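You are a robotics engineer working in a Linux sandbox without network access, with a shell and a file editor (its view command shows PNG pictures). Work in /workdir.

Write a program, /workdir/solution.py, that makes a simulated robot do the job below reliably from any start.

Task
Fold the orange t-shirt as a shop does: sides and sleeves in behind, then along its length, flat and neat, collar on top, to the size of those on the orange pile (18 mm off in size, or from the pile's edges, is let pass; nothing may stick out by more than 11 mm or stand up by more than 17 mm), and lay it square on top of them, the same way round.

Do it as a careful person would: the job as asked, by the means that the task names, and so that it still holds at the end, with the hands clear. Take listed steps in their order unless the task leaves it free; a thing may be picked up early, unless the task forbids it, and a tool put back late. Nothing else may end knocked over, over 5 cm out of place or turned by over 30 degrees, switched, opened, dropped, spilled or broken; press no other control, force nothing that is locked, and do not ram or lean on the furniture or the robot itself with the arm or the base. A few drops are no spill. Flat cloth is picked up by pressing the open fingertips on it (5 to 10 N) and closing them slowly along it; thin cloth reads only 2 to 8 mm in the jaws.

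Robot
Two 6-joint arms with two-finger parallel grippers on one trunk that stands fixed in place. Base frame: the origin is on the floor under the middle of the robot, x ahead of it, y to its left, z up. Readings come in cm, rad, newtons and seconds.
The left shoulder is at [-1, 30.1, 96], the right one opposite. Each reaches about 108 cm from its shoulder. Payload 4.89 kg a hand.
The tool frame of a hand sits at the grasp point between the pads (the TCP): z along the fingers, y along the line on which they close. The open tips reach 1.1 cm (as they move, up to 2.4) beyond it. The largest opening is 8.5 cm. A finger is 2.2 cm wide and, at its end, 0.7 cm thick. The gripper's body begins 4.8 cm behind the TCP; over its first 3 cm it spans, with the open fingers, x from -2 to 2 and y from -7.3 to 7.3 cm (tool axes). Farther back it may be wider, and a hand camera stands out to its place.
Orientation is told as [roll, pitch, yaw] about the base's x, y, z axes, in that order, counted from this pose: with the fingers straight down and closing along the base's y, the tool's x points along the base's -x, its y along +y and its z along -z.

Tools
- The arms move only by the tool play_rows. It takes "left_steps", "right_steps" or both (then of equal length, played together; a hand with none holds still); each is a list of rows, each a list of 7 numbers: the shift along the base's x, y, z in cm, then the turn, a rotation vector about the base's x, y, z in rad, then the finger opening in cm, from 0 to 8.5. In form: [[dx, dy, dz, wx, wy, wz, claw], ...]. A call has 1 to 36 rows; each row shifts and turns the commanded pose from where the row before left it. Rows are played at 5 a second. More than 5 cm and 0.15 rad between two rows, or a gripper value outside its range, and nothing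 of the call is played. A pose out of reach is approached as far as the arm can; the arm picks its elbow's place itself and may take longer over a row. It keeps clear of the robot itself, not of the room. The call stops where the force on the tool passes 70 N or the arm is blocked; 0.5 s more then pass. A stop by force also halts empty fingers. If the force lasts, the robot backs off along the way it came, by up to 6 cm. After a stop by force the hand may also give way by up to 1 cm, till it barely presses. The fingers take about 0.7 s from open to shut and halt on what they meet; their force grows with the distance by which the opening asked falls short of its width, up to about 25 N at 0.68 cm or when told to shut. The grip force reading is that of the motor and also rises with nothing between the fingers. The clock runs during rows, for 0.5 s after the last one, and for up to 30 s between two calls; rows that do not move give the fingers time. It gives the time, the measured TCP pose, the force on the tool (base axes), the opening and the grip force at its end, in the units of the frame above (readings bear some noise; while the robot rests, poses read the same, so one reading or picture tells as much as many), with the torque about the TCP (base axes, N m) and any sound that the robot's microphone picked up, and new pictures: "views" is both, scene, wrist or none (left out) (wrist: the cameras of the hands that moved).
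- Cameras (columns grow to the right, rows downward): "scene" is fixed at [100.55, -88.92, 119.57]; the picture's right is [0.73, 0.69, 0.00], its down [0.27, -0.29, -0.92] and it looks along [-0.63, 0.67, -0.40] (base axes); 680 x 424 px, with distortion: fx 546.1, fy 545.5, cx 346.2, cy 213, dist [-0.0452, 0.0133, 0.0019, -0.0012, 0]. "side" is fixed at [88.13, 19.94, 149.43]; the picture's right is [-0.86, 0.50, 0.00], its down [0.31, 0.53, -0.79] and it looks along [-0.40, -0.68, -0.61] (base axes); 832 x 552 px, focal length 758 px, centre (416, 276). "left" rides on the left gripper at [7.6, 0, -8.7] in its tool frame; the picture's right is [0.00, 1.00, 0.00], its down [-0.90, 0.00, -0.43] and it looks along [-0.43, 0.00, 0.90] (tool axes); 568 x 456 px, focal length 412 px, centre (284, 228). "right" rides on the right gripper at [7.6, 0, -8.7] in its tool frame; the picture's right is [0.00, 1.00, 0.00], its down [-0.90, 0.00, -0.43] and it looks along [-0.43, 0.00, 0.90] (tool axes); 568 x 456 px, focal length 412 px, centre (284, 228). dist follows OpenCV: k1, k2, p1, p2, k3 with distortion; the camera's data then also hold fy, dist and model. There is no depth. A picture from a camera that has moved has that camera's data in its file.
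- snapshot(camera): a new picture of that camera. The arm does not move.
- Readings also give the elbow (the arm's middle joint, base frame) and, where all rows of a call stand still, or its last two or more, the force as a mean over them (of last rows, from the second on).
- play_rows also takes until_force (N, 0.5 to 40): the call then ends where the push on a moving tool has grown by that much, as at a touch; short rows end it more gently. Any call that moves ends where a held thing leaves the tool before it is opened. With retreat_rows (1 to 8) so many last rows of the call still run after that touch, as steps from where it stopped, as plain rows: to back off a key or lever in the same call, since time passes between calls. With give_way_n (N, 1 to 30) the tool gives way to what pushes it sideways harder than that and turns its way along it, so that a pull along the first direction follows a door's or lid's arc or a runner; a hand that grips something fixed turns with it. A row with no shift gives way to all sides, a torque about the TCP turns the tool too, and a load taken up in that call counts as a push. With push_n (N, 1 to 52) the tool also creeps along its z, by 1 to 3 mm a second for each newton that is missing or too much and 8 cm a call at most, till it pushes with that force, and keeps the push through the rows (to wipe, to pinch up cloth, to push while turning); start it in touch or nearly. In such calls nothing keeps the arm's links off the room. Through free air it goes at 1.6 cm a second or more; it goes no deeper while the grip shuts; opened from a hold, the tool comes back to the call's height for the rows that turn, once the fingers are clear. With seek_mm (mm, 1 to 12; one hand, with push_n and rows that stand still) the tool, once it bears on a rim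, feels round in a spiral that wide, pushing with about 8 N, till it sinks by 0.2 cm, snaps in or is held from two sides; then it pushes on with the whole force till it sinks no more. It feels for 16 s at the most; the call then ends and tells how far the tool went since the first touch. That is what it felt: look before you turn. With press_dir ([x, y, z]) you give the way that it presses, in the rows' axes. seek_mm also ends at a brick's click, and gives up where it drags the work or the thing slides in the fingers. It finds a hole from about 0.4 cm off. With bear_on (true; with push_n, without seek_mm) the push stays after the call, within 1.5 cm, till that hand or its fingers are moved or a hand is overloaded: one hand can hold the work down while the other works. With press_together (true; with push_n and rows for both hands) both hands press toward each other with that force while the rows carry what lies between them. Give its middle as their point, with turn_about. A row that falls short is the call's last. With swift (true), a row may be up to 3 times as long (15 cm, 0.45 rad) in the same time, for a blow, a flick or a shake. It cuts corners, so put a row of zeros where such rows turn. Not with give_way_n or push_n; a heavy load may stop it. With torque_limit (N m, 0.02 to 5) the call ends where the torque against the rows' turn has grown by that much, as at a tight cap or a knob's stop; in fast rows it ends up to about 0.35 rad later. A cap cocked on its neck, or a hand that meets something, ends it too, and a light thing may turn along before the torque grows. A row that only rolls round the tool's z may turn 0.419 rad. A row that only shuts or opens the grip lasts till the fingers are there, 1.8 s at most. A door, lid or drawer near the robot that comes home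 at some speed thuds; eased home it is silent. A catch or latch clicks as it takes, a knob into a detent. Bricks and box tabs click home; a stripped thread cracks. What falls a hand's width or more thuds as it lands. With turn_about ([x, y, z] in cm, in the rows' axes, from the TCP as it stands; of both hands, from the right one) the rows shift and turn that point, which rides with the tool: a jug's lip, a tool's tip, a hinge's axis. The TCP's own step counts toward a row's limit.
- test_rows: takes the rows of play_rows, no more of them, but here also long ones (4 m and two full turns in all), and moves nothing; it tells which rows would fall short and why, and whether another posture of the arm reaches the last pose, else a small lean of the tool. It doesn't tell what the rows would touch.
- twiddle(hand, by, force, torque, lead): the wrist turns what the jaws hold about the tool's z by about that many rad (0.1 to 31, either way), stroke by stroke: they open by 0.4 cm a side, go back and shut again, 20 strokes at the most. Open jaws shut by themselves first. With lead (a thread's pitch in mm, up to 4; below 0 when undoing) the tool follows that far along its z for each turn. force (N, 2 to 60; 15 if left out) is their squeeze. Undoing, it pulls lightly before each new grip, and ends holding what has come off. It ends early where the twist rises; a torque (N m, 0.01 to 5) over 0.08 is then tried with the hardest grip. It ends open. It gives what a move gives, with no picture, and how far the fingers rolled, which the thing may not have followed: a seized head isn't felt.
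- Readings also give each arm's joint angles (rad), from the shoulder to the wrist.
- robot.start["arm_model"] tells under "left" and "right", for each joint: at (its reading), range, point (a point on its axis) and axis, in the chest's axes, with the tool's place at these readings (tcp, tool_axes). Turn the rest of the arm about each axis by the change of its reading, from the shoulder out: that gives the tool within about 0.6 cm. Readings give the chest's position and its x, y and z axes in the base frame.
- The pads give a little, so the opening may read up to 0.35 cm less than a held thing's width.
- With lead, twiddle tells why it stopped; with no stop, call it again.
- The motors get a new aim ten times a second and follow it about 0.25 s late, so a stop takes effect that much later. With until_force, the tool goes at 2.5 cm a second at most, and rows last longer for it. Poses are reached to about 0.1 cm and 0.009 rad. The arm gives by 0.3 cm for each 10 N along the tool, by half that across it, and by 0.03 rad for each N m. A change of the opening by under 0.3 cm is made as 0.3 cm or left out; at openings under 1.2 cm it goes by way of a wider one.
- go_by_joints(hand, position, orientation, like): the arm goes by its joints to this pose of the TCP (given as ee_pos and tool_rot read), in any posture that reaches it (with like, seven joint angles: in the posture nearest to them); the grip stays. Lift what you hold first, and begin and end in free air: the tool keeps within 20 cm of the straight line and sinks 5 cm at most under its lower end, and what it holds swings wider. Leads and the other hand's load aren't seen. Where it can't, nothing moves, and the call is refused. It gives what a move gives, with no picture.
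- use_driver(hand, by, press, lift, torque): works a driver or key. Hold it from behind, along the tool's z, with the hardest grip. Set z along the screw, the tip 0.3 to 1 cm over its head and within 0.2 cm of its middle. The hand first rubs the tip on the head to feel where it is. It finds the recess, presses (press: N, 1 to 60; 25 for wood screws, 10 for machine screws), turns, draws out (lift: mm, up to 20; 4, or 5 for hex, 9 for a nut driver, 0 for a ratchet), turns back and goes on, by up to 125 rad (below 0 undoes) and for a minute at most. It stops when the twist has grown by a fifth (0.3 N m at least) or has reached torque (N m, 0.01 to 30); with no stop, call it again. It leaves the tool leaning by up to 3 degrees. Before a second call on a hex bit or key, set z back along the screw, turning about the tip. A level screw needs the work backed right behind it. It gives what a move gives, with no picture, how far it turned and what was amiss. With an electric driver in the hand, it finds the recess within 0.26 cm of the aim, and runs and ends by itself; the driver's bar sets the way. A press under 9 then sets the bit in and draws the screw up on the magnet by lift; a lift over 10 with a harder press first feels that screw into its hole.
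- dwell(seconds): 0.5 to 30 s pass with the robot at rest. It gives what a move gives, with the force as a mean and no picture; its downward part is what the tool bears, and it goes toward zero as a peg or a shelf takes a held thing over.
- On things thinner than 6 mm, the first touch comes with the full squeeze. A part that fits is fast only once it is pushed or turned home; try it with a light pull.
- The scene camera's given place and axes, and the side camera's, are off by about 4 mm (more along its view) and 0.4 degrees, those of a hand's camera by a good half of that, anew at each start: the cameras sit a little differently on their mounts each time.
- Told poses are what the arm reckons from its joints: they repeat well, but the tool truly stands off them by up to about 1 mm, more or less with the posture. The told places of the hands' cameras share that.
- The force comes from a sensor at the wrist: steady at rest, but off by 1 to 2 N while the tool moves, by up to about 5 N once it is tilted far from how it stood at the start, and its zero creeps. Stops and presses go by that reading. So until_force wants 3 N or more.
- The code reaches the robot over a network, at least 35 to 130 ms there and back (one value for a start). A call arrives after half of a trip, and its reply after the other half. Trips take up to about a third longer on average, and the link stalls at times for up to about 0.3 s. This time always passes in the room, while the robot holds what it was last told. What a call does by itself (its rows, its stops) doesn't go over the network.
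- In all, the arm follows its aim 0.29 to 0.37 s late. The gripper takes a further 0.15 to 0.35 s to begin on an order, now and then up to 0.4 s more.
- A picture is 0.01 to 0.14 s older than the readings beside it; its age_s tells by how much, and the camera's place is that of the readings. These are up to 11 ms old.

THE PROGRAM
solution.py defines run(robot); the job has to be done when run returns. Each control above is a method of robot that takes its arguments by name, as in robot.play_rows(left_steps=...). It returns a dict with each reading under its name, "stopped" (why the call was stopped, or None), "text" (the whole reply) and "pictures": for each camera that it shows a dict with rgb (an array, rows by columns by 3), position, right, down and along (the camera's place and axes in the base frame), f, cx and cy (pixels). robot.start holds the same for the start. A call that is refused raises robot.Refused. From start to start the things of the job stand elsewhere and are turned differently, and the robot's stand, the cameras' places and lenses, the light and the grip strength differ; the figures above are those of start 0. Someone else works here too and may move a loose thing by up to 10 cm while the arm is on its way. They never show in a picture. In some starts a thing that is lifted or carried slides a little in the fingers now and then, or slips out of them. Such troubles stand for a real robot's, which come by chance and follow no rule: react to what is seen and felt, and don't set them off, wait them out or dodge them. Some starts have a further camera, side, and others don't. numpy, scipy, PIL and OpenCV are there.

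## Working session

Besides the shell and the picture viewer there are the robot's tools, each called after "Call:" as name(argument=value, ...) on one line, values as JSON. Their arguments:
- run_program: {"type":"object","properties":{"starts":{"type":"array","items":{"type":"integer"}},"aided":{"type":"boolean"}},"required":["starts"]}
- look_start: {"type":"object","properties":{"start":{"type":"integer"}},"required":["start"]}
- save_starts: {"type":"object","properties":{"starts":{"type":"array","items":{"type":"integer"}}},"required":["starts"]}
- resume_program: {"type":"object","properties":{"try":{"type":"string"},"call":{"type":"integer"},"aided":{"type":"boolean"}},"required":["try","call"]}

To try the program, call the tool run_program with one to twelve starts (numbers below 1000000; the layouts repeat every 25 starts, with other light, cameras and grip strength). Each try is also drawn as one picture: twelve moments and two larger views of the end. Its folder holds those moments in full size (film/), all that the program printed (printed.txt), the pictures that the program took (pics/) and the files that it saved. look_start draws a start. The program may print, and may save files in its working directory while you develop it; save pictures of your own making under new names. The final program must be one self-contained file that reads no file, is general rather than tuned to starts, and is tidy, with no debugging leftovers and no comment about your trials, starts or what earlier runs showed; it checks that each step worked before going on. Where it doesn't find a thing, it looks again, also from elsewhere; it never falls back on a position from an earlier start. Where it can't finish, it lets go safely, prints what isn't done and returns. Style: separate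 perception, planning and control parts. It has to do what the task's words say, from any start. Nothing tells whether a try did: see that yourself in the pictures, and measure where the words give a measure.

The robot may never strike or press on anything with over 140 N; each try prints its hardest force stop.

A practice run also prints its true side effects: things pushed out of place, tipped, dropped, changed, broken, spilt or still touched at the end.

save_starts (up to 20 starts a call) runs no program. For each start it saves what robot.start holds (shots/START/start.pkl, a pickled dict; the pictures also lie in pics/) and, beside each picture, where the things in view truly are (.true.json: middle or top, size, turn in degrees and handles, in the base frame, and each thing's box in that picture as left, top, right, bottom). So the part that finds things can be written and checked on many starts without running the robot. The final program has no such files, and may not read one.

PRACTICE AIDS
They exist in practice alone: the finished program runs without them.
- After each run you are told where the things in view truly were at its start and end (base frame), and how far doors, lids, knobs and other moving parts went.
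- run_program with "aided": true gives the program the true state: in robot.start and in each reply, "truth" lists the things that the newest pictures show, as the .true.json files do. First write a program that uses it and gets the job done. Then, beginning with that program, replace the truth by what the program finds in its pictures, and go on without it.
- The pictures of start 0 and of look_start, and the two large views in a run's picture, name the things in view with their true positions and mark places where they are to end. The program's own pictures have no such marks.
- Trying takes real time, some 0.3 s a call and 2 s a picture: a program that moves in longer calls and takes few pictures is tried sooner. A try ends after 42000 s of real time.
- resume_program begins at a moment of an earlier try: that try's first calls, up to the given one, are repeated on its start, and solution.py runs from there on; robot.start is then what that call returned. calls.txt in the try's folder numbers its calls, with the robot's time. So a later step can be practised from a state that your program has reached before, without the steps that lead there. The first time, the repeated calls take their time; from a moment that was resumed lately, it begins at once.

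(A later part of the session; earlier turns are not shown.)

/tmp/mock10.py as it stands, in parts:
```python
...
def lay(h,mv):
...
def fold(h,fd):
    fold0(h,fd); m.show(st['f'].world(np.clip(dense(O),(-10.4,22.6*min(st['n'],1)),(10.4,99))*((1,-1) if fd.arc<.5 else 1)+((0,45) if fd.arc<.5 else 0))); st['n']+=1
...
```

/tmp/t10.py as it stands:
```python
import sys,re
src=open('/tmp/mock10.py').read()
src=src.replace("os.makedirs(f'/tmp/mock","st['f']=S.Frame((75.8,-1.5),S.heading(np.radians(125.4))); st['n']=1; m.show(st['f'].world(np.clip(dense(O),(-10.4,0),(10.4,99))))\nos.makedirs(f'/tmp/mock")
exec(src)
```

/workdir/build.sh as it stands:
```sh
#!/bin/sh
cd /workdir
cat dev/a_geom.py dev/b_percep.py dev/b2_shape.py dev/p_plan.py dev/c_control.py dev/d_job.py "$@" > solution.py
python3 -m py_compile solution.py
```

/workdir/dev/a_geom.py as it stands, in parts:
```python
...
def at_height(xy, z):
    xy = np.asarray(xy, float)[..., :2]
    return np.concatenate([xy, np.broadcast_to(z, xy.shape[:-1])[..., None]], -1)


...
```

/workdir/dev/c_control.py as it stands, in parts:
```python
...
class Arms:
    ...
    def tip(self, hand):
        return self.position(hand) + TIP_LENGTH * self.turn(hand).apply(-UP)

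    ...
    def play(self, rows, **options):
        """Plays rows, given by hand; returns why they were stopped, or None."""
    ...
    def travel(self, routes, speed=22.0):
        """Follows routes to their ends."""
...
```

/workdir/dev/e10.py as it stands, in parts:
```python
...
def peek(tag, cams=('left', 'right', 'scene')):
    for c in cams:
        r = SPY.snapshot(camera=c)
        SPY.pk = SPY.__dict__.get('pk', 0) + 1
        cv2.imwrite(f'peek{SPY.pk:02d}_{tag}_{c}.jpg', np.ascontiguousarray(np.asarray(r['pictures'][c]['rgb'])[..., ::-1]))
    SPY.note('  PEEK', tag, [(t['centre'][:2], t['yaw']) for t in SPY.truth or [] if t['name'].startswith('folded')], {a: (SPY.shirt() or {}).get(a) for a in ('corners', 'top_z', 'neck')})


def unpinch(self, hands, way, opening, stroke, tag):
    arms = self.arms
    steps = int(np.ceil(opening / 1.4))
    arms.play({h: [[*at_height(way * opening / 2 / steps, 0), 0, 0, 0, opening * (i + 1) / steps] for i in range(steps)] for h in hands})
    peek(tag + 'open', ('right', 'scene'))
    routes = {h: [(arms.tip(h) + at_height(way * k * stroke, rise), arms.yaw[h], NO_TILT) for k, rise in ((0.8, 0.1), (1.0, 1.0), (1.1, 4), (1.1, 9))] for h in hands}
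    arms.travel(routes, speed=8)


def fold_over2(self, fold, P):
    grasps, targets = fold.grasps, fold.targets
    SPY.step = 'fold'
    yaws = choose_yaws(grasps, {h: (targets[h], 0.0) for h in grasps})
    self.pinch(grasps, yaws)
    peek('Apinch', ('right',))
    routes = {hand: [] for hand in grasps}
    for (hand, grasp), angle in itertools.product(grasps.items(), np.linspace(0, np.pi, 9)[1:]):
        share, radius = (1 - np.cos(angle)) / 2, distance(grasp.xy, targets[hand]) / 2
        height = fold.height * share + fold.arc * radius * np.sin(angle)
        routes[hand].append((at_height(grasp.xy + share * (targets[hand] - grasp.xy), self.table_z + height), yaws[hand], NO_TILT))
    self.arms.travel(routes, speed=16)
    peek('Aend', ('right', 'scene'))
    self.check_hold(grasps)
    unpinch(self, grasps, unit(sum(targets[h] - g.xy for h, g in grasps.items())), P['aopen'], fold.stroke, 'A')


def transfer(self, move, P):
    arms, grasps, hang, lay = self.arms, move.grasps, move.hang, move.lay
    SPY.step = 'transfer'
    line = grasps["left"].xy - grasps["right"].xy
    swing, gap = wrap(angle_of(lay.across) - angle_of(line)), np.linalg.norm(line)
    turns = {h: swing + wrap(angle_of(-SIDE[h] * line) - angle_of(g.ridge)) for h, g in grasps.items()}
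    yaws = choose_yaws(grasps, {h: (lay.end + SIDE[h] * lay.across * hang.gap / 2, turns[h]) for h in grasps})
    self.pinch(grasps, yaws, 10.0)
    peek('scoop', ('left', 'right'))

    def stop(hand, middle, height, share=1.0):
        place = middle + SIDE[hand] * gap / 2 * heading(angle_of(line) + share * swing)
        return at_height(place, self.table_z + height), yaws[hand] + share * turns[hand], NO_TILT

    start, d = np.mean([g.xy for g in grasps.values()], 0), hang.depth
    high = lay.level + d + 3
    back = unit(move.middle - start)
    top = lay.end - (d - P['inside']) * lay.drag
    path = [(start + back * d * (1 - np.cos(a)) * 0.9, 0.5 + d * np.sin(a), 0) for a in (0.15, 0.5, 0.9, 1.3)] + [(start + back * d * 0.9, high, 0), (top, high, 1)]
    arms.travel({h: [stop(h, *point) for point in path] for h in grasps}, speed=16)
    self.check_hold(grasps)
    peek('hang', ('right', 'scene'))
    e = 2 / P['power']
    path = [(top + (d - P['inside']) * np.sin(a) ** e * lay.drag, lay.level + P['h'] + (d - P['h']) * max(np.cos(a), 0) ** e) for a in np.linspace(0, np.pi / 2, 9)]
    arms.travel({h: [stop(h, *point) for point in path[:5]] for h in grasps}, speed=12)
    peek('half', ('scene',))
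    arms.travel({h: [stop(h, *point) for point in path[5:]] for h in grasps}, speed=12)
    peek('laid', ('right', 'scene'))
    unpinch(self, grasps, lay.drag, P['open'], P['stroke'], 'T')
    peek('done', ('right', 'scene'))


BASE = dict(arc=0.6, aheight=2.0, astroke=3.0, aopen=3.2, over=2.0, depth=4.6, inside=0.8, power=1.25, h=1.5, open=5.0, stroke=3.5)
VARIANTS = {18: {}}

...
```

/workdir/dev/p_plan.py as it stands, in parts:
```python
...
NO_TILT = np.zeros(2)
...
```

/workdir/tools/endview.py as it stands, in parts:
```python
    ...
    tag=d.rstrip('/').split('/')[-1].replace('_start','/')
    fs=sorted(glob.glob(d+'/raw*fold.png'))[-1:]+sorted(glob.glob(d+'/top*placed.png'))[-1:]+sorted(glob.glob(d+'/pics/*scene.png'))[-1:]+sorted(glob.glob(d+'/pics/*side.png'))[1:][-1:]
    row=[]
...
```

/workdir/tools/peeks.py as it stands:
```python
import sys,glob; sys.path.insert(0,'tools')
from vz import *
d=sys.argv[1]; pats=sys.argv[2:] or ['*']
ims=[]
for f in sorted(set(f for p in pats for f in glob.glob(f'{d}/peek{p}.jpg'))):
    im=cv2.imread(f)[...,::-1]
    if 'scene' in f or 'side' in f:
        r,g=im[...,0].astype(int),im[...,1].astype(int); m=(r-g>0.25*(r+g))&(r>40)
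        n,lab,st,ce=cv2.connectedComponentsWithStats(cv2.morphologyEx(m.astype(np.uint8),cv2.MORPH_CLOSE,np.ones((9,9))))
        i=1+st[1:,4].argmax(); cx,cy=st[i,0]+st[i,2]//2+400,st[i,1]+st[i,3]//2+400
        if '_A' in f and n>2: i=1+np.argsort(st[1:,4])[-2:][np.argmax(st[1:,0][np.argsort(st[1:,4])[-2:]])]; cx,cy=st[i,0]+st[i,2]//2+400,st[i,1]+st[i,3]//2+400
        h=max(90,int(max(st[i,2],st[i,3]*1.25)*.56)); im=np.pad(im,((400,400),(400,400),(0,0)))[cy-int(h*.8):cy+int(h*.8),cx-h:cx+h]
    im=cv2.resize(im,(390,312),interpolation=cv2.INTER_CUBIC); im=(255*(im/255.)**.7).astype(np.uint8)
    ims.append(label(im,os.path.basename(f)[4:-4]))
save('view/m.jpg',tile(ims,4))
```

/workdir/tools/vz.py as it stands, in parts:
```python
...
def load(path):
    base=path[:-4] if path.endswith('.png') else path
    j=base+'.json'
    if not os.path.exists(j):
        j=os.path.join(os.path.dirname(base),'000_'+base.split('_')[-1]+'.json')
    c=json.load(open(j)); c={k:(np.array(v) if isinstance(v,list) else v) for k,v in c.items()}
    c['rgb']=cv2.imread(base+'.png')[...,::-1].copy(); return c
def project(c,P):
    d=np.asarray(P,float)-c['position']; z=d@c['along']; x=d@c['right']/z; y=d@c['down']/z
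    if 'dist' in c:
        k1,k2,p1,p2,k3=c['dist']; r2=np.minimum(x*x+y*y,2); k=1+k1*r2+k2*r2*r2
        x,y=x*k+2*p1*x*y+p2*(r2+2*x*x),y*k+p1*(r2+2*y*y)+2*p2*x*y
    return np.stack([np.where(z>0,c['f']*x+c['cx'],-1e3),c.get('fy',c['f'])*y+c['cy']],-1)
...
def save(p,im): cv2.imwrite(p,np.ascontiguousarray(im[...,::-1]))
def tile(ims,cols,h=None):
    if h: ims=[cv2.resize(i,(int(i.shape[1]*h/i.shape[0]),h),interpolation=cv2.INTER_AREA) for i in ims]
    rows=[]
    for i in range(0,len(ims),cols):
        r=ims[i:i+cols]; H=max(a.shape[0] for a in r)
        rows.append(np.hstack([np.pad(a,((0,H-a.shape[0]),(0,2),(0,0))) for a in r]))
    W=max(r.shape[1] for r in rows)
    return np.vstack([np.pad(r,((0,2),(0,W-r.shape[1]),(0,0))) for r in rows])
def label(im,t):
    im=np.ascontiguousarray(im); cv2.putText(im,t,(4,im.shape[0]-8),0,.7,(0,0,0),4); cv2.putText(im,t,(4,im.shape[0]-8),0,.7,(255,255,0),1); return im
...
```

```bash
cd /workdir && grep -v snap runs/019_start26/log.txt | cut -c1-300 | sed -n 11,70p; python3 tools/peeks.py runs/019_start26
```

```text
#7 [13s] t=259.3 n=23   L[56.6,41.0,76.8] [-0.0,-0.16,-2.52] F[0.6,-0.5,0.3] o4.37 g0.2 R[42.0,30.7,76.9] [-0.0,-0.16,0.62] F[-0.1,-0.8,0.7] o4.37 g0.1
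#8 [26s] t=260.7 n=3 {'push_n': 6.0}  L[56.6,40.9,76.6] [0.0,-0.16,-2.52] F[-0.5,-1.2,6.1] o4.39 g0.1 R[42.0,30.7,76.7] [-0.01,-0.16,0.62] F[-0.4,-0.6,4.1] o4.37 g0.2
#9 [47s] t=262.2 n=4   L[57.7,39.4,76.9] [0.0,-0.16,-2.52] F[-1.5,-0.2,5.2] o0.23 g27.5 R[43.0,29.3,76.9] [0.0,-0.17,0.62] F[0.0,0.5,3.4] o0.31 g26.8
  PEEK Apinch [] {'corners': [[42.3, 28.8, 75.2], [67.3, -7.8, 74.2], [84.6, 4.3, 74.8], [59.1, 40.8, 74.7]], 'top_z': 76.5, 'neck': [49.8, 36.4, 74.3]}
#11 [96s] t=266.6 n=18   L[81.9,5.5,78.2] [-0.0,-0.16,-2.52] F[0.0,-1.0,2.3] o0.23 g26.2 R[67.4,-5.1,78.3] [-0.0,-0.16,0.62] F[-0.2,-0.4,2.6] o0.31 g26.5
  PEEK Aend [([60.0, -34.1], -115.0), ([59.0, -34.4], -112.0)] {'corners': [[55.1, 9.7, 76.2], [67.4, -8.0, 74.1], [84.9, 4.1, 74.1], [72.6, 22.0, 76.5]], 'top_z': 77.6, 'neck': [74.3, 2.2, 76.7]}
#14 [123s] t=268.8 n=3   L[82.8,4.2,78.2] [-0.0,-0.16,-2.52] F[-0.3,0.2,-0.1] o3.25 g0.4 R[68.4,-6.4,78.2] [-0.0,-0.16,0.62] F[-1.2,0.4,0.2] o3.25 g0.1
  PEEK Aopen [([60.0, -34.1], -115.0), ([59.0, -34.4], -112.0)] {'corners': [[55.3, 9.7, 76.2], [67.5, -7.8, 74.2], [84.9, 4.3, 74.1], [72.7, 22.1, 76.4]], 'top_z': 78.2, 'neck': [74.9, 2.2, 76.9]}
#17 [143s] t=271.5 n=9   L[84.6,1.7,87.1] [0.05,-0.14,-2.53] F[-0.3,-0.9,-0.6] o3.25 g0.0 R[70.2,-9.1,87.2] [0.0,-0.16,0.62] F[-0.2,-0.5,-0.7] o3.25 g0.1
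#18 [146s] t=276.6 n=22   L[62.6,23.2,123.4] [0.0,0.36,0.0] F[1.1,0.3,-0.8] o8.53 g0.1 R[58.5,-6.7,122.7] [0.0,0.29,0.0] F[1.7,-0.6,0.1] o8.53 g0.0
#21 [148s] t=278.3 n=3   L[66.3,23.2,124.4] [-0.0,0.17,0.0] F[0.4,-0.2,0.4] o8.53 g0.1 R[63.1,-6.8,123.8] [-0.0,0.12,0.0] F[0.0,0.0,-0.3] o8.53 g0.0
  truth 2 fold {'own_corners': [[78.4, 1.6, 75.1], [71.5, -4.2, 74.8], [74.8, 7.0, 75.5], [68.0, 1.9, 75.4]], 'neck': [77.9, -1.5, 74.4], 'top_z': 77.4, 'lies_open': 0.29, 'corners': [[55.2, 9.8, 76.2], [67.4, -7.9, 74.2], [85.2, 4.6, 75.7], [72.6, 22.1, 76.4]]}
  LOOK 2 fold flat 0.445 creased 0.561 area 437 face_up None 
  BOX [70.2  6.3] -53.2 [21.8 24.5]
    side 1 [11.3, 11.1, 10.9, 10.8, 10.8, 10.8, 10.8, 10.9, 10.9, 10.9, 10.8]
    side -1 [-10.4, -10.5, -10.7, -10.7, -10.8, -10.9, -10.9, -11.0, -11.0, -11.0, -10.5]
    end 1 [10.6, 11.1, 11.8, 10.8, 10.6, 11.3, 10.8]
    end -1 [-12.1, -12.1, -12.2, -12.2, -12.1, -11.7, -11.7]
  in package: neck [ 1.5 10.9] own [[3.7, 8.7], [-5.3, 9.2], [4.1, 2.2], [-4.4, 2.2]] centre in strip [-0.   9.6]
#24 [156s] t=284.3 n=23   L[83.1,4.4,77.2] [-0.07,-0.15,-2.5] F[0.7,0.0,0.6] o5.72 g0.0 R[68.3,-6.4,77.2] [0.08,-0.16,0.63] F[0.7,0.4,0.7] o5.72 g0.0
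#25 [169s] t=285.6 n=3 {'push_n': 10.0}  L[83.0,4.3,76.4] [-0.08,-0.15,-2.5] F[1.6,0.6,7.7] o5.8 g2.2 R[68.4,-6.3,76.3] [0.08,-0.16,0.63] F[-0.7,-1.3,4.6] o5.77 g0.6
#26 [183s] t=287.0 n=3 {'push_n': 10.0}  L[82.9,4.4,76.4] [-0.08,-0.15,-2.5] F[1.8,1.5,9.2] o5.85 g2.9 R[68.4,-6.3,76.3] [0.08,-0.16,0.63] F[-1.3,-1.5,9.1] o5.8 g1.3
#27 [228s] t=289.7 n=5   L[81.8,5.9,76.9] [-0.3,-0.15,-2.48] F[1.2,1.4,11.7] o0.96 g23.1 R[67.4,-4.9,76.7] [0.3,-0.16,0.61] F[2.0,-0.8,7.0] o0.68 g22.9
  PEEK scoop [([60.0, -34.1], -115.0), ([59.0, -34.4], -112.0)] {'corners': [[55.1, 9.1, 76.2], [66.5, -5.5, 75.2], [84.0, 6.9, 76.7], [72.2, 21.9, 76.5]], 'top_z': 78.6, 'neck': [77.0, -0.2, 77.2]}
#30 [317s] t=296.1 n=28   L[51.5,-21.8,101.2] [0.0,-0.16,-1.95] F[-0.6,-1.0,-0.6] o0.73 g17.0 R[44.6,-38.8,101.4] [0.0,-0.14,1.19] F[0.1,1.7,-0.7] o0.6 g20.5
  PEEK hang [([59.0, -34.4], -112.0), ([60.0, -34.1], -115.0)] {'corners': [[39.7, -37.7, 81.8], [45.1, -40.2, 99.4], [52.8, -19.7, 101.2], [49.3, -18.9, 83.4]], 'top_z': 104.1, 'neck': [50.0, -29.4, 101.9]}
#33 [353s] t=298.6 n=8   L[61.0,-25.3,91.6] [0.0,-0.15,-1.95] F[-0.9,-1.0,0.1] o0.73 g16.4 R[54.0,-42.5,91.6] [0.0,-0.15,1.2] F[0.5,0.3,-0.1] o0.6 g20.5
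  PEEK half [([59.0, -34.4], -112.0), ([60.0, -34.1], -115.0)] {'corners': [[41.7, -38.3, 78.4], [54.5, -43.9, 89.6], [62.3, -23.3, 91.7], [50.9, -19.1, 77.8]], 'top_z': 94.5, 'neck': [59.2, -33.0, 92.3]}
#35 [386s] t=300.8 n=7   L[67.6,-28.0,82.0] [0.09,-0.19,-1.96] F[-1.8,0.4,2.7] o0.75 g17.8 R[61.0,-45.4,82.0] [-0.0,-0.16,1.18] F[0.0,0.1,0.9] o0.6 g20.7
  PEEK laid [([59.0, -34.4], -112.0), ([60.0, -34.1], -115.0)] {'corners': [[43.5, -39.4, 80.5], [62.4, -46.3, 79.7], [69.0, -26.0, 82.1], [52.2, -19.8, 80.7]], 'top_z': 85.1, 'neck': [66.0, -35.7, 83.1]}
#38 [411s] t=302.5 n=4   L[70.0,-29.0,82.0] [0.09,-0.19,-1.96] F[-0.9,-0.4,0.3] o4.99 g0.1 R[63.3,-46.4,82.0] [0.0,-0.16,1.18] F[-0.3,0.4,-0.3] o4.97 g0.0
  PEEK Topen [([59.2, -34.4], -114.0), ([60.2, -34.0], -116.0)] {'corners': [[44.9, -41.4, 79.8], [65.9, -48.6, 80.2], [72.1, -27.5, 80.3], [52.1, -21.1, 80.8]], 'top_z': 82.1, 'neck': [69.9, -37.1, 79.0]}
#41 [440s] t=305.2 n=9   L[73.2,-30.0,90.8] [0.33,-0.29,-2.0] F[-1.2,-1.4,0.4] o4.99 g0.1 R[66.8,-47.7,91.0] [-0.0,-0.15,1.18] F[0.3,0.3,0.1] o4.97 g0.1
  PEEK done [([59.2, -34.4], -114.0), ([60.2, -34.0], -116.0)] {'corners': [[48.6, -45.6, 78.6], [68.2, -49.6, 74.5], [74.7, -29.0, 79.8], [53.3, -24.6, 80.9]], 'top_z': 81.5, 'neck': [72.2, -37.8, 77.1]}
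#44 [452s] t=310.5 n=22   L[43.9,50.0,118.4] [-0.0,-0.0,0.0] F[-0.6,-1.0,0.1] o4.99 g0.2
#45 [454s] t=313.5 n=11   R[57.5,-34.5,116.3] [0.0,0.33,0.0] F[0.7,0.4,-0.6] o8.53 g0.1
  truth 3 placed {'own_corners': [[71.6, -35.6, 79.5], [69.6, -44.8, 76.3], [63.9, -34.4, 79.7], [63.3, -42.2, 79.2]], 'neck': [72.2, -37.8, 77.1], 'top_z': 81.5, 'lies_open': 0.27, 'corners': [[48.6, -45.6, 78.6], [68.2, -49.6, 74.5], [74.7, -29.0, 79.8], [53.3, -24.6, 80.9]]}
  BOX [ 58.7 -34.5] -21.8 [20.8 23.4]
    side 1 [9.1, 9.8, 9.8, 9.8, 9.8, 9.9, 9.8, 9.8, 10.1, 10.7, 10.9]
    side -1 [-8.5, -8.8, -13.2, -13.9, -13.3, -12.8, -12.5, -12.1, -12.1, -12.0, -11.5]
    end 1 [13.9, 14.2, 14.3, 12.8, 13.0, 13.7, 13.6]
    end -1 [-10.3, -11.2, -11.3, -11.3, -11.0, -10.5, -9.9]
  true corners in pile frame [[-14.1, -5.3], [-10.5, 14.4], [11.1, 12.8], [7.2, -8.7]] neck [ 2.  13.7] 77.1 top 81.5
```

View /workdir/view/m.jpg

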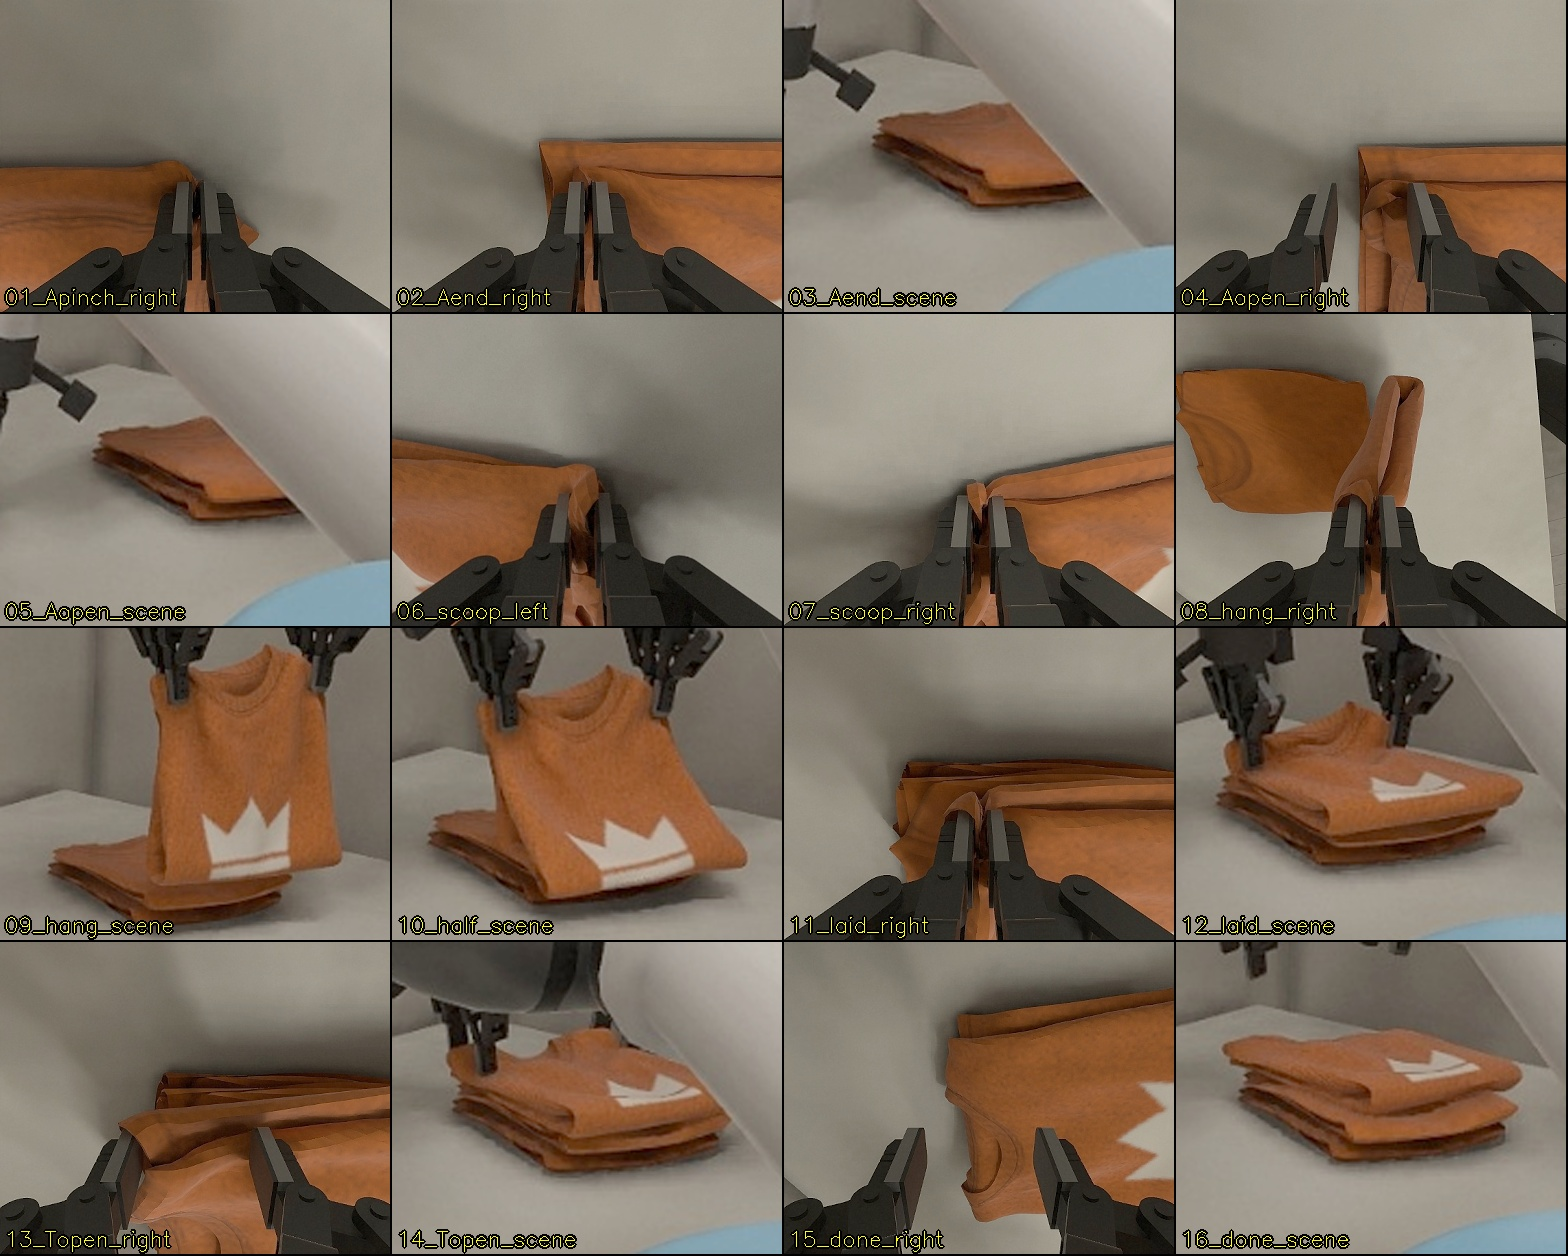

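```bash
cd /workdir && python3 - <<'E'
s=open('dev/e10.py').read()
s=s.replace("""    unpinch(self, grasps, lay.drag, P['open'], P['stroke'], 'T')
""","""    arms.play({h: [[0, 0, 0, 0, 0, 0, P['open'] * k] for k in (0.25, 0.5, 0.75, 1, 1)] for h in grasps})
    peek('Topen', ('right', 'scene'))
    arms.travel({h: [(arms.tip(h) + at_height(lay.drag * k * P['stroke'], rise), arms.yaw[h], NO_TILT) for k, rise in ((0.5, 1.5), (1, 4), (1, 9))] for h in grasps}, speed=8)
""")
s=s.replace("    peek('Apinch', ('right',))\n","").replace("    peek('Aend', ('right', 'scene'))\n","").replace("    peek(tag + 'open', ('right', 'scene'))\n","").replace("peek('scoop', ('left', 'right'))","").replace("peek('hang', ('right', 'scene'))","peek('hang', ('scene',))").replace("    peek('half', ('scene',))\n","").replace("peek('laid', ('right', 'scene'))","peek('laid', ('scene',))").replace("peek('Topen', ('right', 'scene'))","peek('Topen', ('scene',))").replace("peek('done', ('right', 'scene'))","peek('done', ('scene',))")
s=s.replace("""    arms.travel({h: [stop(h, *point) for point in path[:5]] for h in grasps}, speed=12)
    arms.travel({h: [stop(h, *point) for point in path[5:]] for h in grasps}, speed=12)
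""","""    arms.travel({h: [stop(h, *point) for point in path] for h in grasps}, speed=12)
""")
s=s.replace("over=2.0, depth=4.6, inside=0.8, power=1.25, h=1.5, open=5.0, stroke=3.5","over=0.3, depth=4.6, inside=0.8, power=1.25, h=2.4, open=8.0, stroke=1.0")
s=s.replace("VARIANTS = {18: {}}","VARIANTS = {20: {}, 21: dict(h=1.9, depth=4.0, open=6.5, stroke=0.0, over=0.8), 22: dict(over=-0.7, depth=5.0, arc=0.7)}")
open('dev/e10.py','w').write(s)
E
./build.sh dev/x_debug.py dev/e10.py && python3 /tmp/t10.py 1
cat > tools/cmp.py <<'E'
import sys,glob; sys.path.insert(0,'tools')
from vz import *
def crop(im,cx,cy,h):
    im=np.pad(im,((400,400),(400,400),(0,0))); cx,cy=int(cx)+400,int(cy)+400
    return (255*(cv2.resize(im[cy-h:cy+h,cx-h:cx+h],(310,310),interpolation=cv2.INTER_CUBIC)/255.)**.75).astype(np.uint8)
def blob(im,which):
    r,g=im[...,0].astype(int),im[...,1].astype(int); m=(r-g>0.25*(r+g))&(r>40)
    n,lab,st,ce=cv2.connectedComponentsWithStats(cv2.morphologyEx(m.astype(np.uint8),cv2.MORPH_CLOSE,np.ones((7,7)))); ok=[i for i in range(1,n) if st[i,4]>600]
    if not ok: return None
    i=min(ok,key=lambda i:ce[i,0]) if which=='left' else max(ok,key=lambda i:st[i,4]); return st[i,0]+st[i,2]//2,st[i,1]+st[i,3]//2,int(max(st[i,2],st[i,3])*.58)
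ims=[]
for d in sys.argv[1:]:
    tag=d.rstrip('/').split('/')[-1].replace('_start','/'); row=[]
    for pat in ('raw*fold.png','peek*hang_scene.jpg','peek*Topen_scene.jpg','peek*done_scene.jpg','top*placed.png'):
        fs=sorted(glob.glob(d+'/'+pat))[-1:]
        b=None
        if fs: im=cv2.imread(fs[0])[...,::-1]; b=blob(im,'left' if 'raw' in pat else 'big')
        row.append(label(crop(im,b[0],b[1],72 if 'peek' not in pat else b[2]),tag+' '+pat.split('*')[1][:5]) if b else np.zeros((310,310,3),np.uint8))
    ims+=row
save('view/m.jpg',tile(ims,5))
E
```

```text
ok 1 54 2
```

Call:
resume_program(try="011_start26", call=111, aided=true)

```text
start 26: the program ran to its end; ended at 311 s after 33 calls; force stops 0; side effects: none; picture: runs/020_start26/film.png
truly, at the start (base frame, cm): orange t-shirt middle [61.3, 6.3, 77.5], its own corners (two of the hem, then the upper outer ends) [[53.9, 9.4, 74.2], [61.6, 8.5, 74.1], [59.4, -3.6, 74.1], [58.1, 15.2, 74.3]], the middle of its top edge [68.2, -1.8, 74.2], 17% lying open; folded orange t-shirt middle [59.0, -34.4, 77.1], turned -112.0 degrees; folded orange t-shirt middle [60.0, -34.1, 75.0], turned -115.0 degrees
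truly, at the end (base frame, cm): orange t-shirt middle [58.6, -34.2, 79.4], its own corners (two of the hem, then the upper outer ends) [[70.5, -34.0, 79.3], [67.3, -43.6, 79.2], [60.4, -33.7, 79.3], [58.9, -39.1, 80.1]], the middle of its top edge [69.0, -37.7, 79.2], 28% lying open; folded orange t-shirt middle [59.0, -34.4, 77.1], turned -112.0 degrees; folded orange t-shirt middle [60.0, -34.1, 75.0], turned -115.0 degrees
```

Call:
resume_program(try="011_start26", call=111, aided=true)

```text
start 26: the program ran to its end; ended at 311 s after 33 calls; force stops 0; side effects: none; picture: runs/021_start26/film.png
truly, at the start (base frame, cm): orange t-shirt middle [61.3, 6.3, 77.5], its own corners (two of the hem, then the upper outer ends) [[53.9, 9.4, 74.2], [61.6, 8.5, 74.1], [59.4, -3.6, 74.1], [58.1, 15.2, 74.3]], the middle of its top edge [68.2, -1.8, 74.2], 17% lying open; folded orange t-shirt middle [59.0, -34.4, 77.1], turned -112.0 degrees; folded orange t-shirt middle [60.0, -34.1, 75.0], turned -115.0 degrees
truly, at the end (base frame, cm): orange t-shirt middle [57.8, -34.0, 79.3], its own corners (two of the hem, then the upper outer ends) [[68.9, -33.4, 79.5], [66.8, -43.3, 79.2], [60.0, -31.6, 79.3], [59.1, -39.3, 79.3]], the middle of its top edge [68.6, -37.3, 79.0], 28% lying open; folded orange t-shirt middle [59.0, -34.4, 77.1], turned -112.0 degrees; folded orange t-shirt middle [60.0, -34.1, 75.0], turned -115.0 degrees
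```

Call:
resume_program(try="011_start26", call=111, aided=true)

```text
start 26: the program ran to its end; ended at 314 s after 34 calls; force stops 0; side effects: none; picture: runs/022_start26/film.png
truly, at the start (base frame, cm): orange t-shirt middle [61.3, 6.3, 77.5], its own corners (two of the hem, then the upper outer ends) [[53.9, 9.4, 74.2], [61.6, 8.5, 74.1], [59.4, -3.6, 74.1], [58.1, 15.2, 74.3]], the middle of its top edge [68.2, -1.8, 74.2], 17% lying open; folded orange t-shirt middle [59.0, -34.4, 77.1], turned -112.0 degrees; folded orange t-shirt middle [60.0, -34.1, 75.0], turned -115.0 degrees
truly, at the end (base frame, cm): orange t-shirt middle [58.0, -33.8, 79.4], its own corners (two of the hem, then the upper outer ends) [[70.0, -33.9, 80.2], [67.1, -43.6, 78.8], [56.8, -37.1, 78.9], [58.1, -37.9, 80.8]], the middle of its top edge [68.6, -37.1, 79.6], 28% lying open; folded orange t-shirt middle [59.0, -34.4, 77.1], turned -112.0 degrees; folded orange t-shirt middle [60.0, -34.1, 75.0], turned -115.0 degrees
```

```bash
cd /workdir && for r in 020 021 022; do grep -E "variant|in package|true corners|PEEK (laid|Topen)|BOX|reach|truth 2" runs/${r}_start26/log.txt | cut -c1-260; done; python3 tools/cmp.py runs/02[012]_start26
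```

```text
variant {'arc': 0.6, 'aheight': 2.0, 'astroke': 3.0, 'aopen': 3.2, 'over': 0.3, 'depth': 4.6, 'inside': 0.8, 'power': 1.25, 'h': 2.4, 'open': 8.0, 'stroke': 1.0}
  truth 2 fold {'own_corners': [[78.2, 1.9, 75.1], [71.2, -4.0, 75.1], [70.3, 7.0, 75.2], [66.6, 4.0, 76.1]], 'neck': [75.6, -0.5, 74.7], 'top_z': 78.0, 'lies_open': 0.29, 'corners': [[54.2, 11.0, 75.9], [66.9, -7.6, 74.2], [84.7, 4.2, 74.2], [71.7, 23.4, 74.9
  BOX [69.   7.7] -54.4 [21.6 23.3]
  in package: neck [ 0.6 10.6] own [[4.1, 10.1], [-5.0, 10.8], [0.7, 1.4], [-4.1, 1.7]] centre in strip [ 0.2 11.5]
  PEEK laid [([59.0, -34.4], -112.0), ([60.0, -34.1], -115.0)] {'corners': [[44.7, -40.3, 78.8], [61.5, -47.0, 81.6], [69.5, -26.8, 81.0], [52.5, -20.2, 79.4]], 'top_z': 86.0, 'neck': [65.9, -36.2, 84.3]}
  PEEK Topen [([59.0, -34.4], -112.0), ([60.0, -34.1], -115.0)] {'corners': [[44.7, -40.2, 80.0], [64.9, -48.1, 79.5], [73.7, -28.7, 79.4], [52.4, -20.2, 79.1]], 'top_z': 82.1, 'neck': [69.0, -37.7, 79.2]}
  BOX [ 58.7 -34.5] -21.8 [20.8 23.4]
  true corners in pile frame [[-10.5, -10.9], [-10.3, 10.8], [11.0, 11.8], [10.9, -11.2]] neck [ 0.9 10.7] 79.2 top 82.1
variant {'arc': 0.6, 'aheight': 2.0, 'astroke': 3.0, 'aopen': 3.2, 'over': 0.8, 'depth': 4.0, 'inside': 0.8, 'power': 1.25, 'h': 1.9, 'open': 6.5, 'stroke': 0.0}
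  truth 2 fold {'own_corners': [[78.1, 1.8, 75.1], [71.1, -4.0, 74.9], [72.6, 8.4, 74.9], [67.2, 2.6, 75.4]], 'neck': [76.1, -1.0, 74.8], 'top_z': 77.1, 'lies_open': 0.28, 'corners': [[54.4, 10.6, 75.0], [66.9, -7.6, 74.2], [84.8, 4.1, 74.2], [72.0, 22.9, 75.7
  BOX [69.4  7.1] -54.9 [21.5 23.9]
  in package: neck [ 0.8 10.5] own [[4.1, 9.4], [-5.0, 10.1], [3.4, 0.8], [-4.4, 2.4]] centre in strip [ 0.2 10.8]
  PEEK laid [([59.0, -34.4], -112.0), ([60.0, -34.1], -115.0)] {'corners': [[43.8, -40.6, 79.2], [61.5, -46.7, 81.1], [69.7, -26.9, 80.3], [51.5, -20.4, 78.8]], 'top_z': 84.7, 'neck': [66.4, -36.5, 83.2]}
  PEEK Topen [([59.0, -34.4], -112.0), ([60.0, -34.1], -115.0)] {'corners': [[43.8, -40.5, 79.1], [64.5, -47.9, 78.6], [72.1, -28.1, 78.8], [51.5, -20.3, 79.8]], 'top_z': 81.5, 'neck': [68.6, -37.2, 79.0]}
  BOX [ 58.7 -34.5] -21.8 [20.8 23.4]
  true corners in pile frame [[-11.1, -11.6], [-10.3, 10.3], [11.0, 10.1], [10.5, -12.0]] neck [ 1.1 10.2] 79.0 top 81.3
variant {'arc': 0.7, 'aheight': 2.0, 'astroke': 3.0, 'aopen': 3.2, 'over': -0.7, 'depth': 5.0, 'inside': 0.8, 'power': 1.25, 'h': 2.4, 'open': 8.0, 'stroke': 1.0}
  truth 2 fold {'own_corners': [[78.1, 2.0, 75.1], [71.0, -4.0, 75.1], [65.8, 6.4, 74.7], [66.4, 4.9, 76.7]], 'neck': [75.1, -0.1, 74.9], 'top_z': 78.2, 'lies_open': 0.29, 'corners': [[54.2, 11.0, 76.2], [66.9, -7.5, 74.2], [84.6, 4.4, 74.2], [71.3, 23.7, 74.7
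  BOX [68.8  7.9] -54.3 [21.7 23.5]
  in package: neck [ 0.5 10.2] own [[4.1, 10.3], [-5.1, 11.0], [-3.3, -0.5], [-3.7, 1.1]] centre in strip [ 0.2 11.8]
  PEEK laid [([59.0, -34.4], -112.0), ([60.0, -34.1], -115.0)] {'corners': [[44.3, -39.8, 80.0], [61.0, -46.6, 79.7], [69.3, -26.2, 79.9], [52.0, -19.8, 78.9]], 'top_z': 84.9, 'neck': [65.6, -36.1, 83.8]}
  PEEK Topen [([59.0, -34.4], -112.0), ([60.0, -34.1], -115.0)] {'corners': [[44.2, -39.7, 79.9], [64.0, -47.5, 79.5], [73.0, -28.6, 79.2], [51.9, -19.8, 78.7]], 'top_z': 82.8, 'neck': [68.6, -37.1, 79.6]}
  BOX [ 58.7 -34.5] -21.8 [20.8 23.4]
  true corners in pile frame [[-10.2, -11.6], [-10.1, 9.7], [10.8, 11.1], [11.1, -11.8]] neck [ 1.3 10.1] 79.6 top 82.8
```

View /workdir/view/m.jpg

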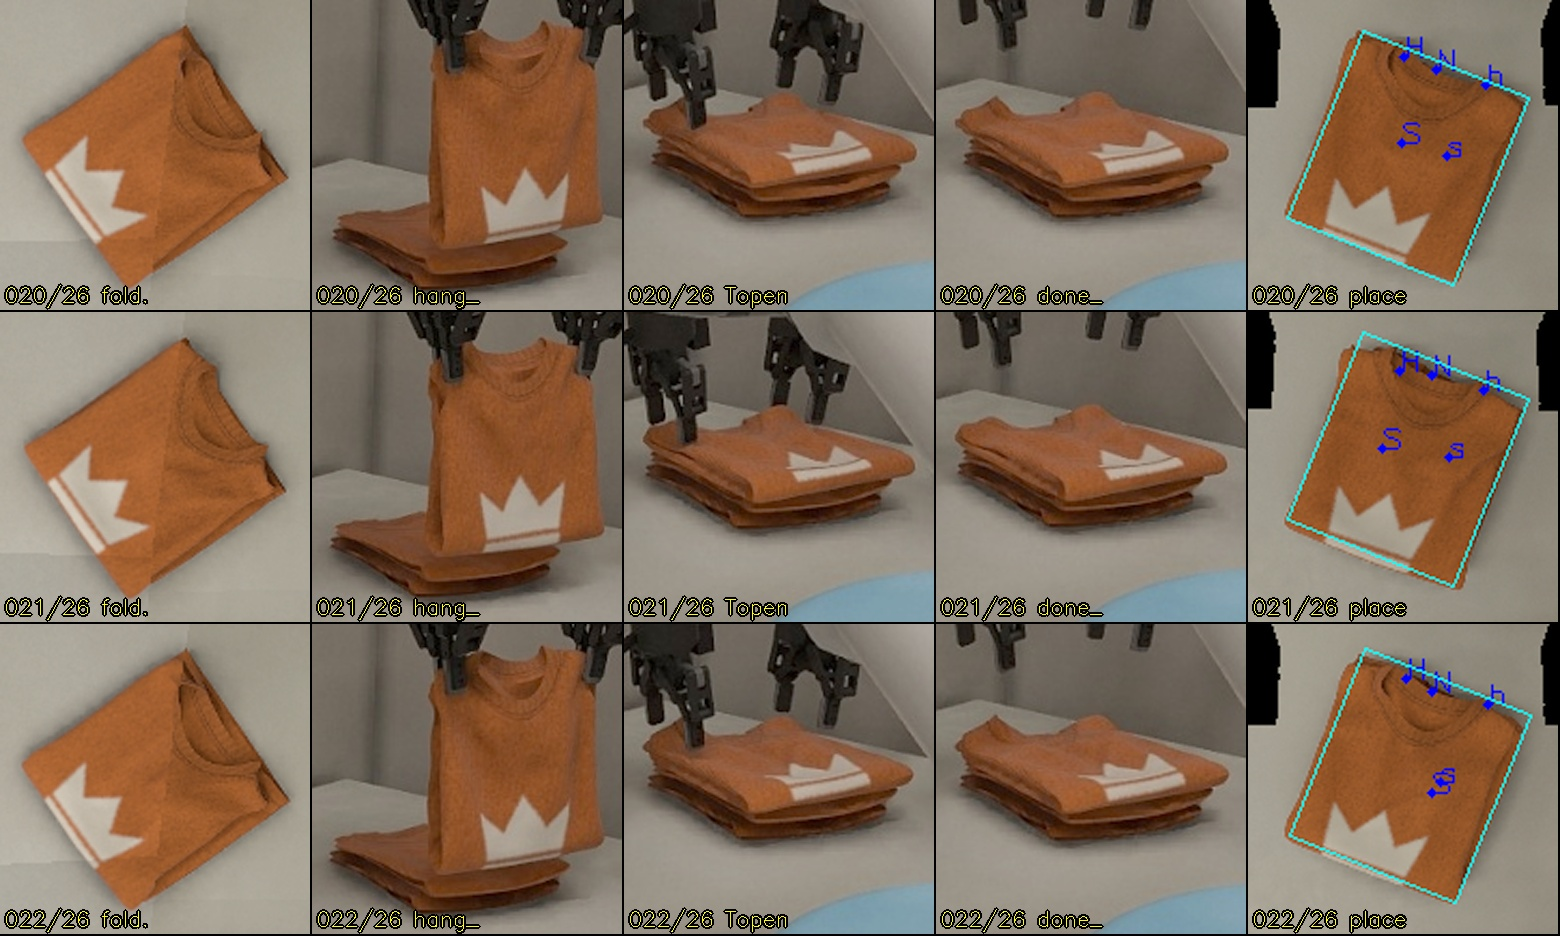

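```bash
cd /workdir && cat > tools/stereo.py <<'E'
import sys,glob; sys.path.insert(0,'tools')
from vz import *
from scipy import ndimage
def heights(pics,centre,z0,z1,half=18,cell=0.1,win=0.6):
    g=np.arange(-half,half,cell); X,Y=np.meshgrid(centre[0]-g,centre[1]-g,indexing='ij'); zs=np.arange(z0,z1,0.1)
    greys=[]
    for p in pics:
        a=np.log(p['rgb'].astype(np.float32)[...,:2].sum(2)+10); greys.append(cv2.GaussianBlur(a,(0,0),.5)-cv2.GaussianBlur(a,(0,0),3))
    sc=[]
    for z in zs:
        L=[cv2.remap(a,(project(p,np.dstack([X,Y,np.full_like(X,z)]))-.5).astype(np.float32),None,cv2.INTER_LINEAR) for a,p in zip(greys,pics)]
        B=lambda a:cv2.GaussianBlur(a,(0,0),win/cell)
        L=[a/np.sqrt(cv2.GaussianBlur(a*a,(0,0),4)+1e-6) for a in L]
        s=sum(L); n=len(L); sc.append((B(s*s)/B(sum(a*a for a in L))-1)/(n-1))
    sc=np.array(sc); H=zs[sc.argmax(0)]
    rgb=cv2.remap(pics[0]['rgb'],(project(pics[0],np.dstack([X,Y,ndimage.median_filter(H,9)]))-.5).astype(np.float32),None,cv2.INTER_LINEAR)
    return H,sc.max(0),rgb
def paint(H,z0,z1): return cv2.applyColorMap(np.clip((H-z0)/(z1-z0)*255,0,255).astype(np.uint8),cv2.COLORMAP_TURBO)[...,::-1]
if __name__=='__main__':
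    ims=[]
    for d in sys.argv[1:]:
        fs=[f for f in sorted(glob.glob(d+'/pics/*.png')) if 'left' in f or 'right' in f]
        pics=[load(f) for f in fs]; pics=[p for p in pics if p['position'][2]>128]
        for sel,c in ((pics[-8:-4] if len(pics)>=8 else [],(62,17)),(pics[-4:],(69,7.5))):
            if not sel: continue
            H,q,rgb=heights(sel,c,73,79.5,half=19 if c[0]>65 else 28); print(d,len(sel),np.median(q))
            ims+=[cv2.resize(a,(380,380)) for a in (rgb,paint(H,74,78.5))]
    save('view/m.jpg',tile(ims,4))
E
python3 - <<'E'
import sys,glob; sys.path.insert(0,'/workdir/tools')
from vz import *
for f in sorted(glob.glob('/workdir/runs/022_start26/pics/*.png')):
    if 'scene' not in f: p=load(f); print(f[-16:],p['position'])
E
```

```text
cs/140_right.png [ 49.99   2.65 133.26]
ics/142_left.png [ 56.61  32.62 135.34]
cs/143_right.png [ 48.06   2.57 133.44]
ics/145_left.png [ 53.33  32.74 134.28]
cs/146_right.png [ 49.73   2.59 133.21]
ics/155_left.png [ 58.47  23.18 134.34]
cs/156_right.png [ 53.57  -6.77 133.11]
ics/158_left.png [ 60.19  23.27 134.32]
cs/159_right.png [ 56.57  -6.8  133.28]
cs/175_right.png [ 52.98 -34.49 126.86]
```

```bash
cd /workdir && python3 tools/stereo.py runs/019_start26 runs/021_start26 runs/022_start26
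```

```text
runs/019_start26 4 0.1697482
runs/019_start26 4 0.28572074
runs/021_start26 4 0.17197438
runs/021_start26 4 0.26098776
runs/022_start26 4 0.16951367
runs/022_start26 4 0.29076707
```

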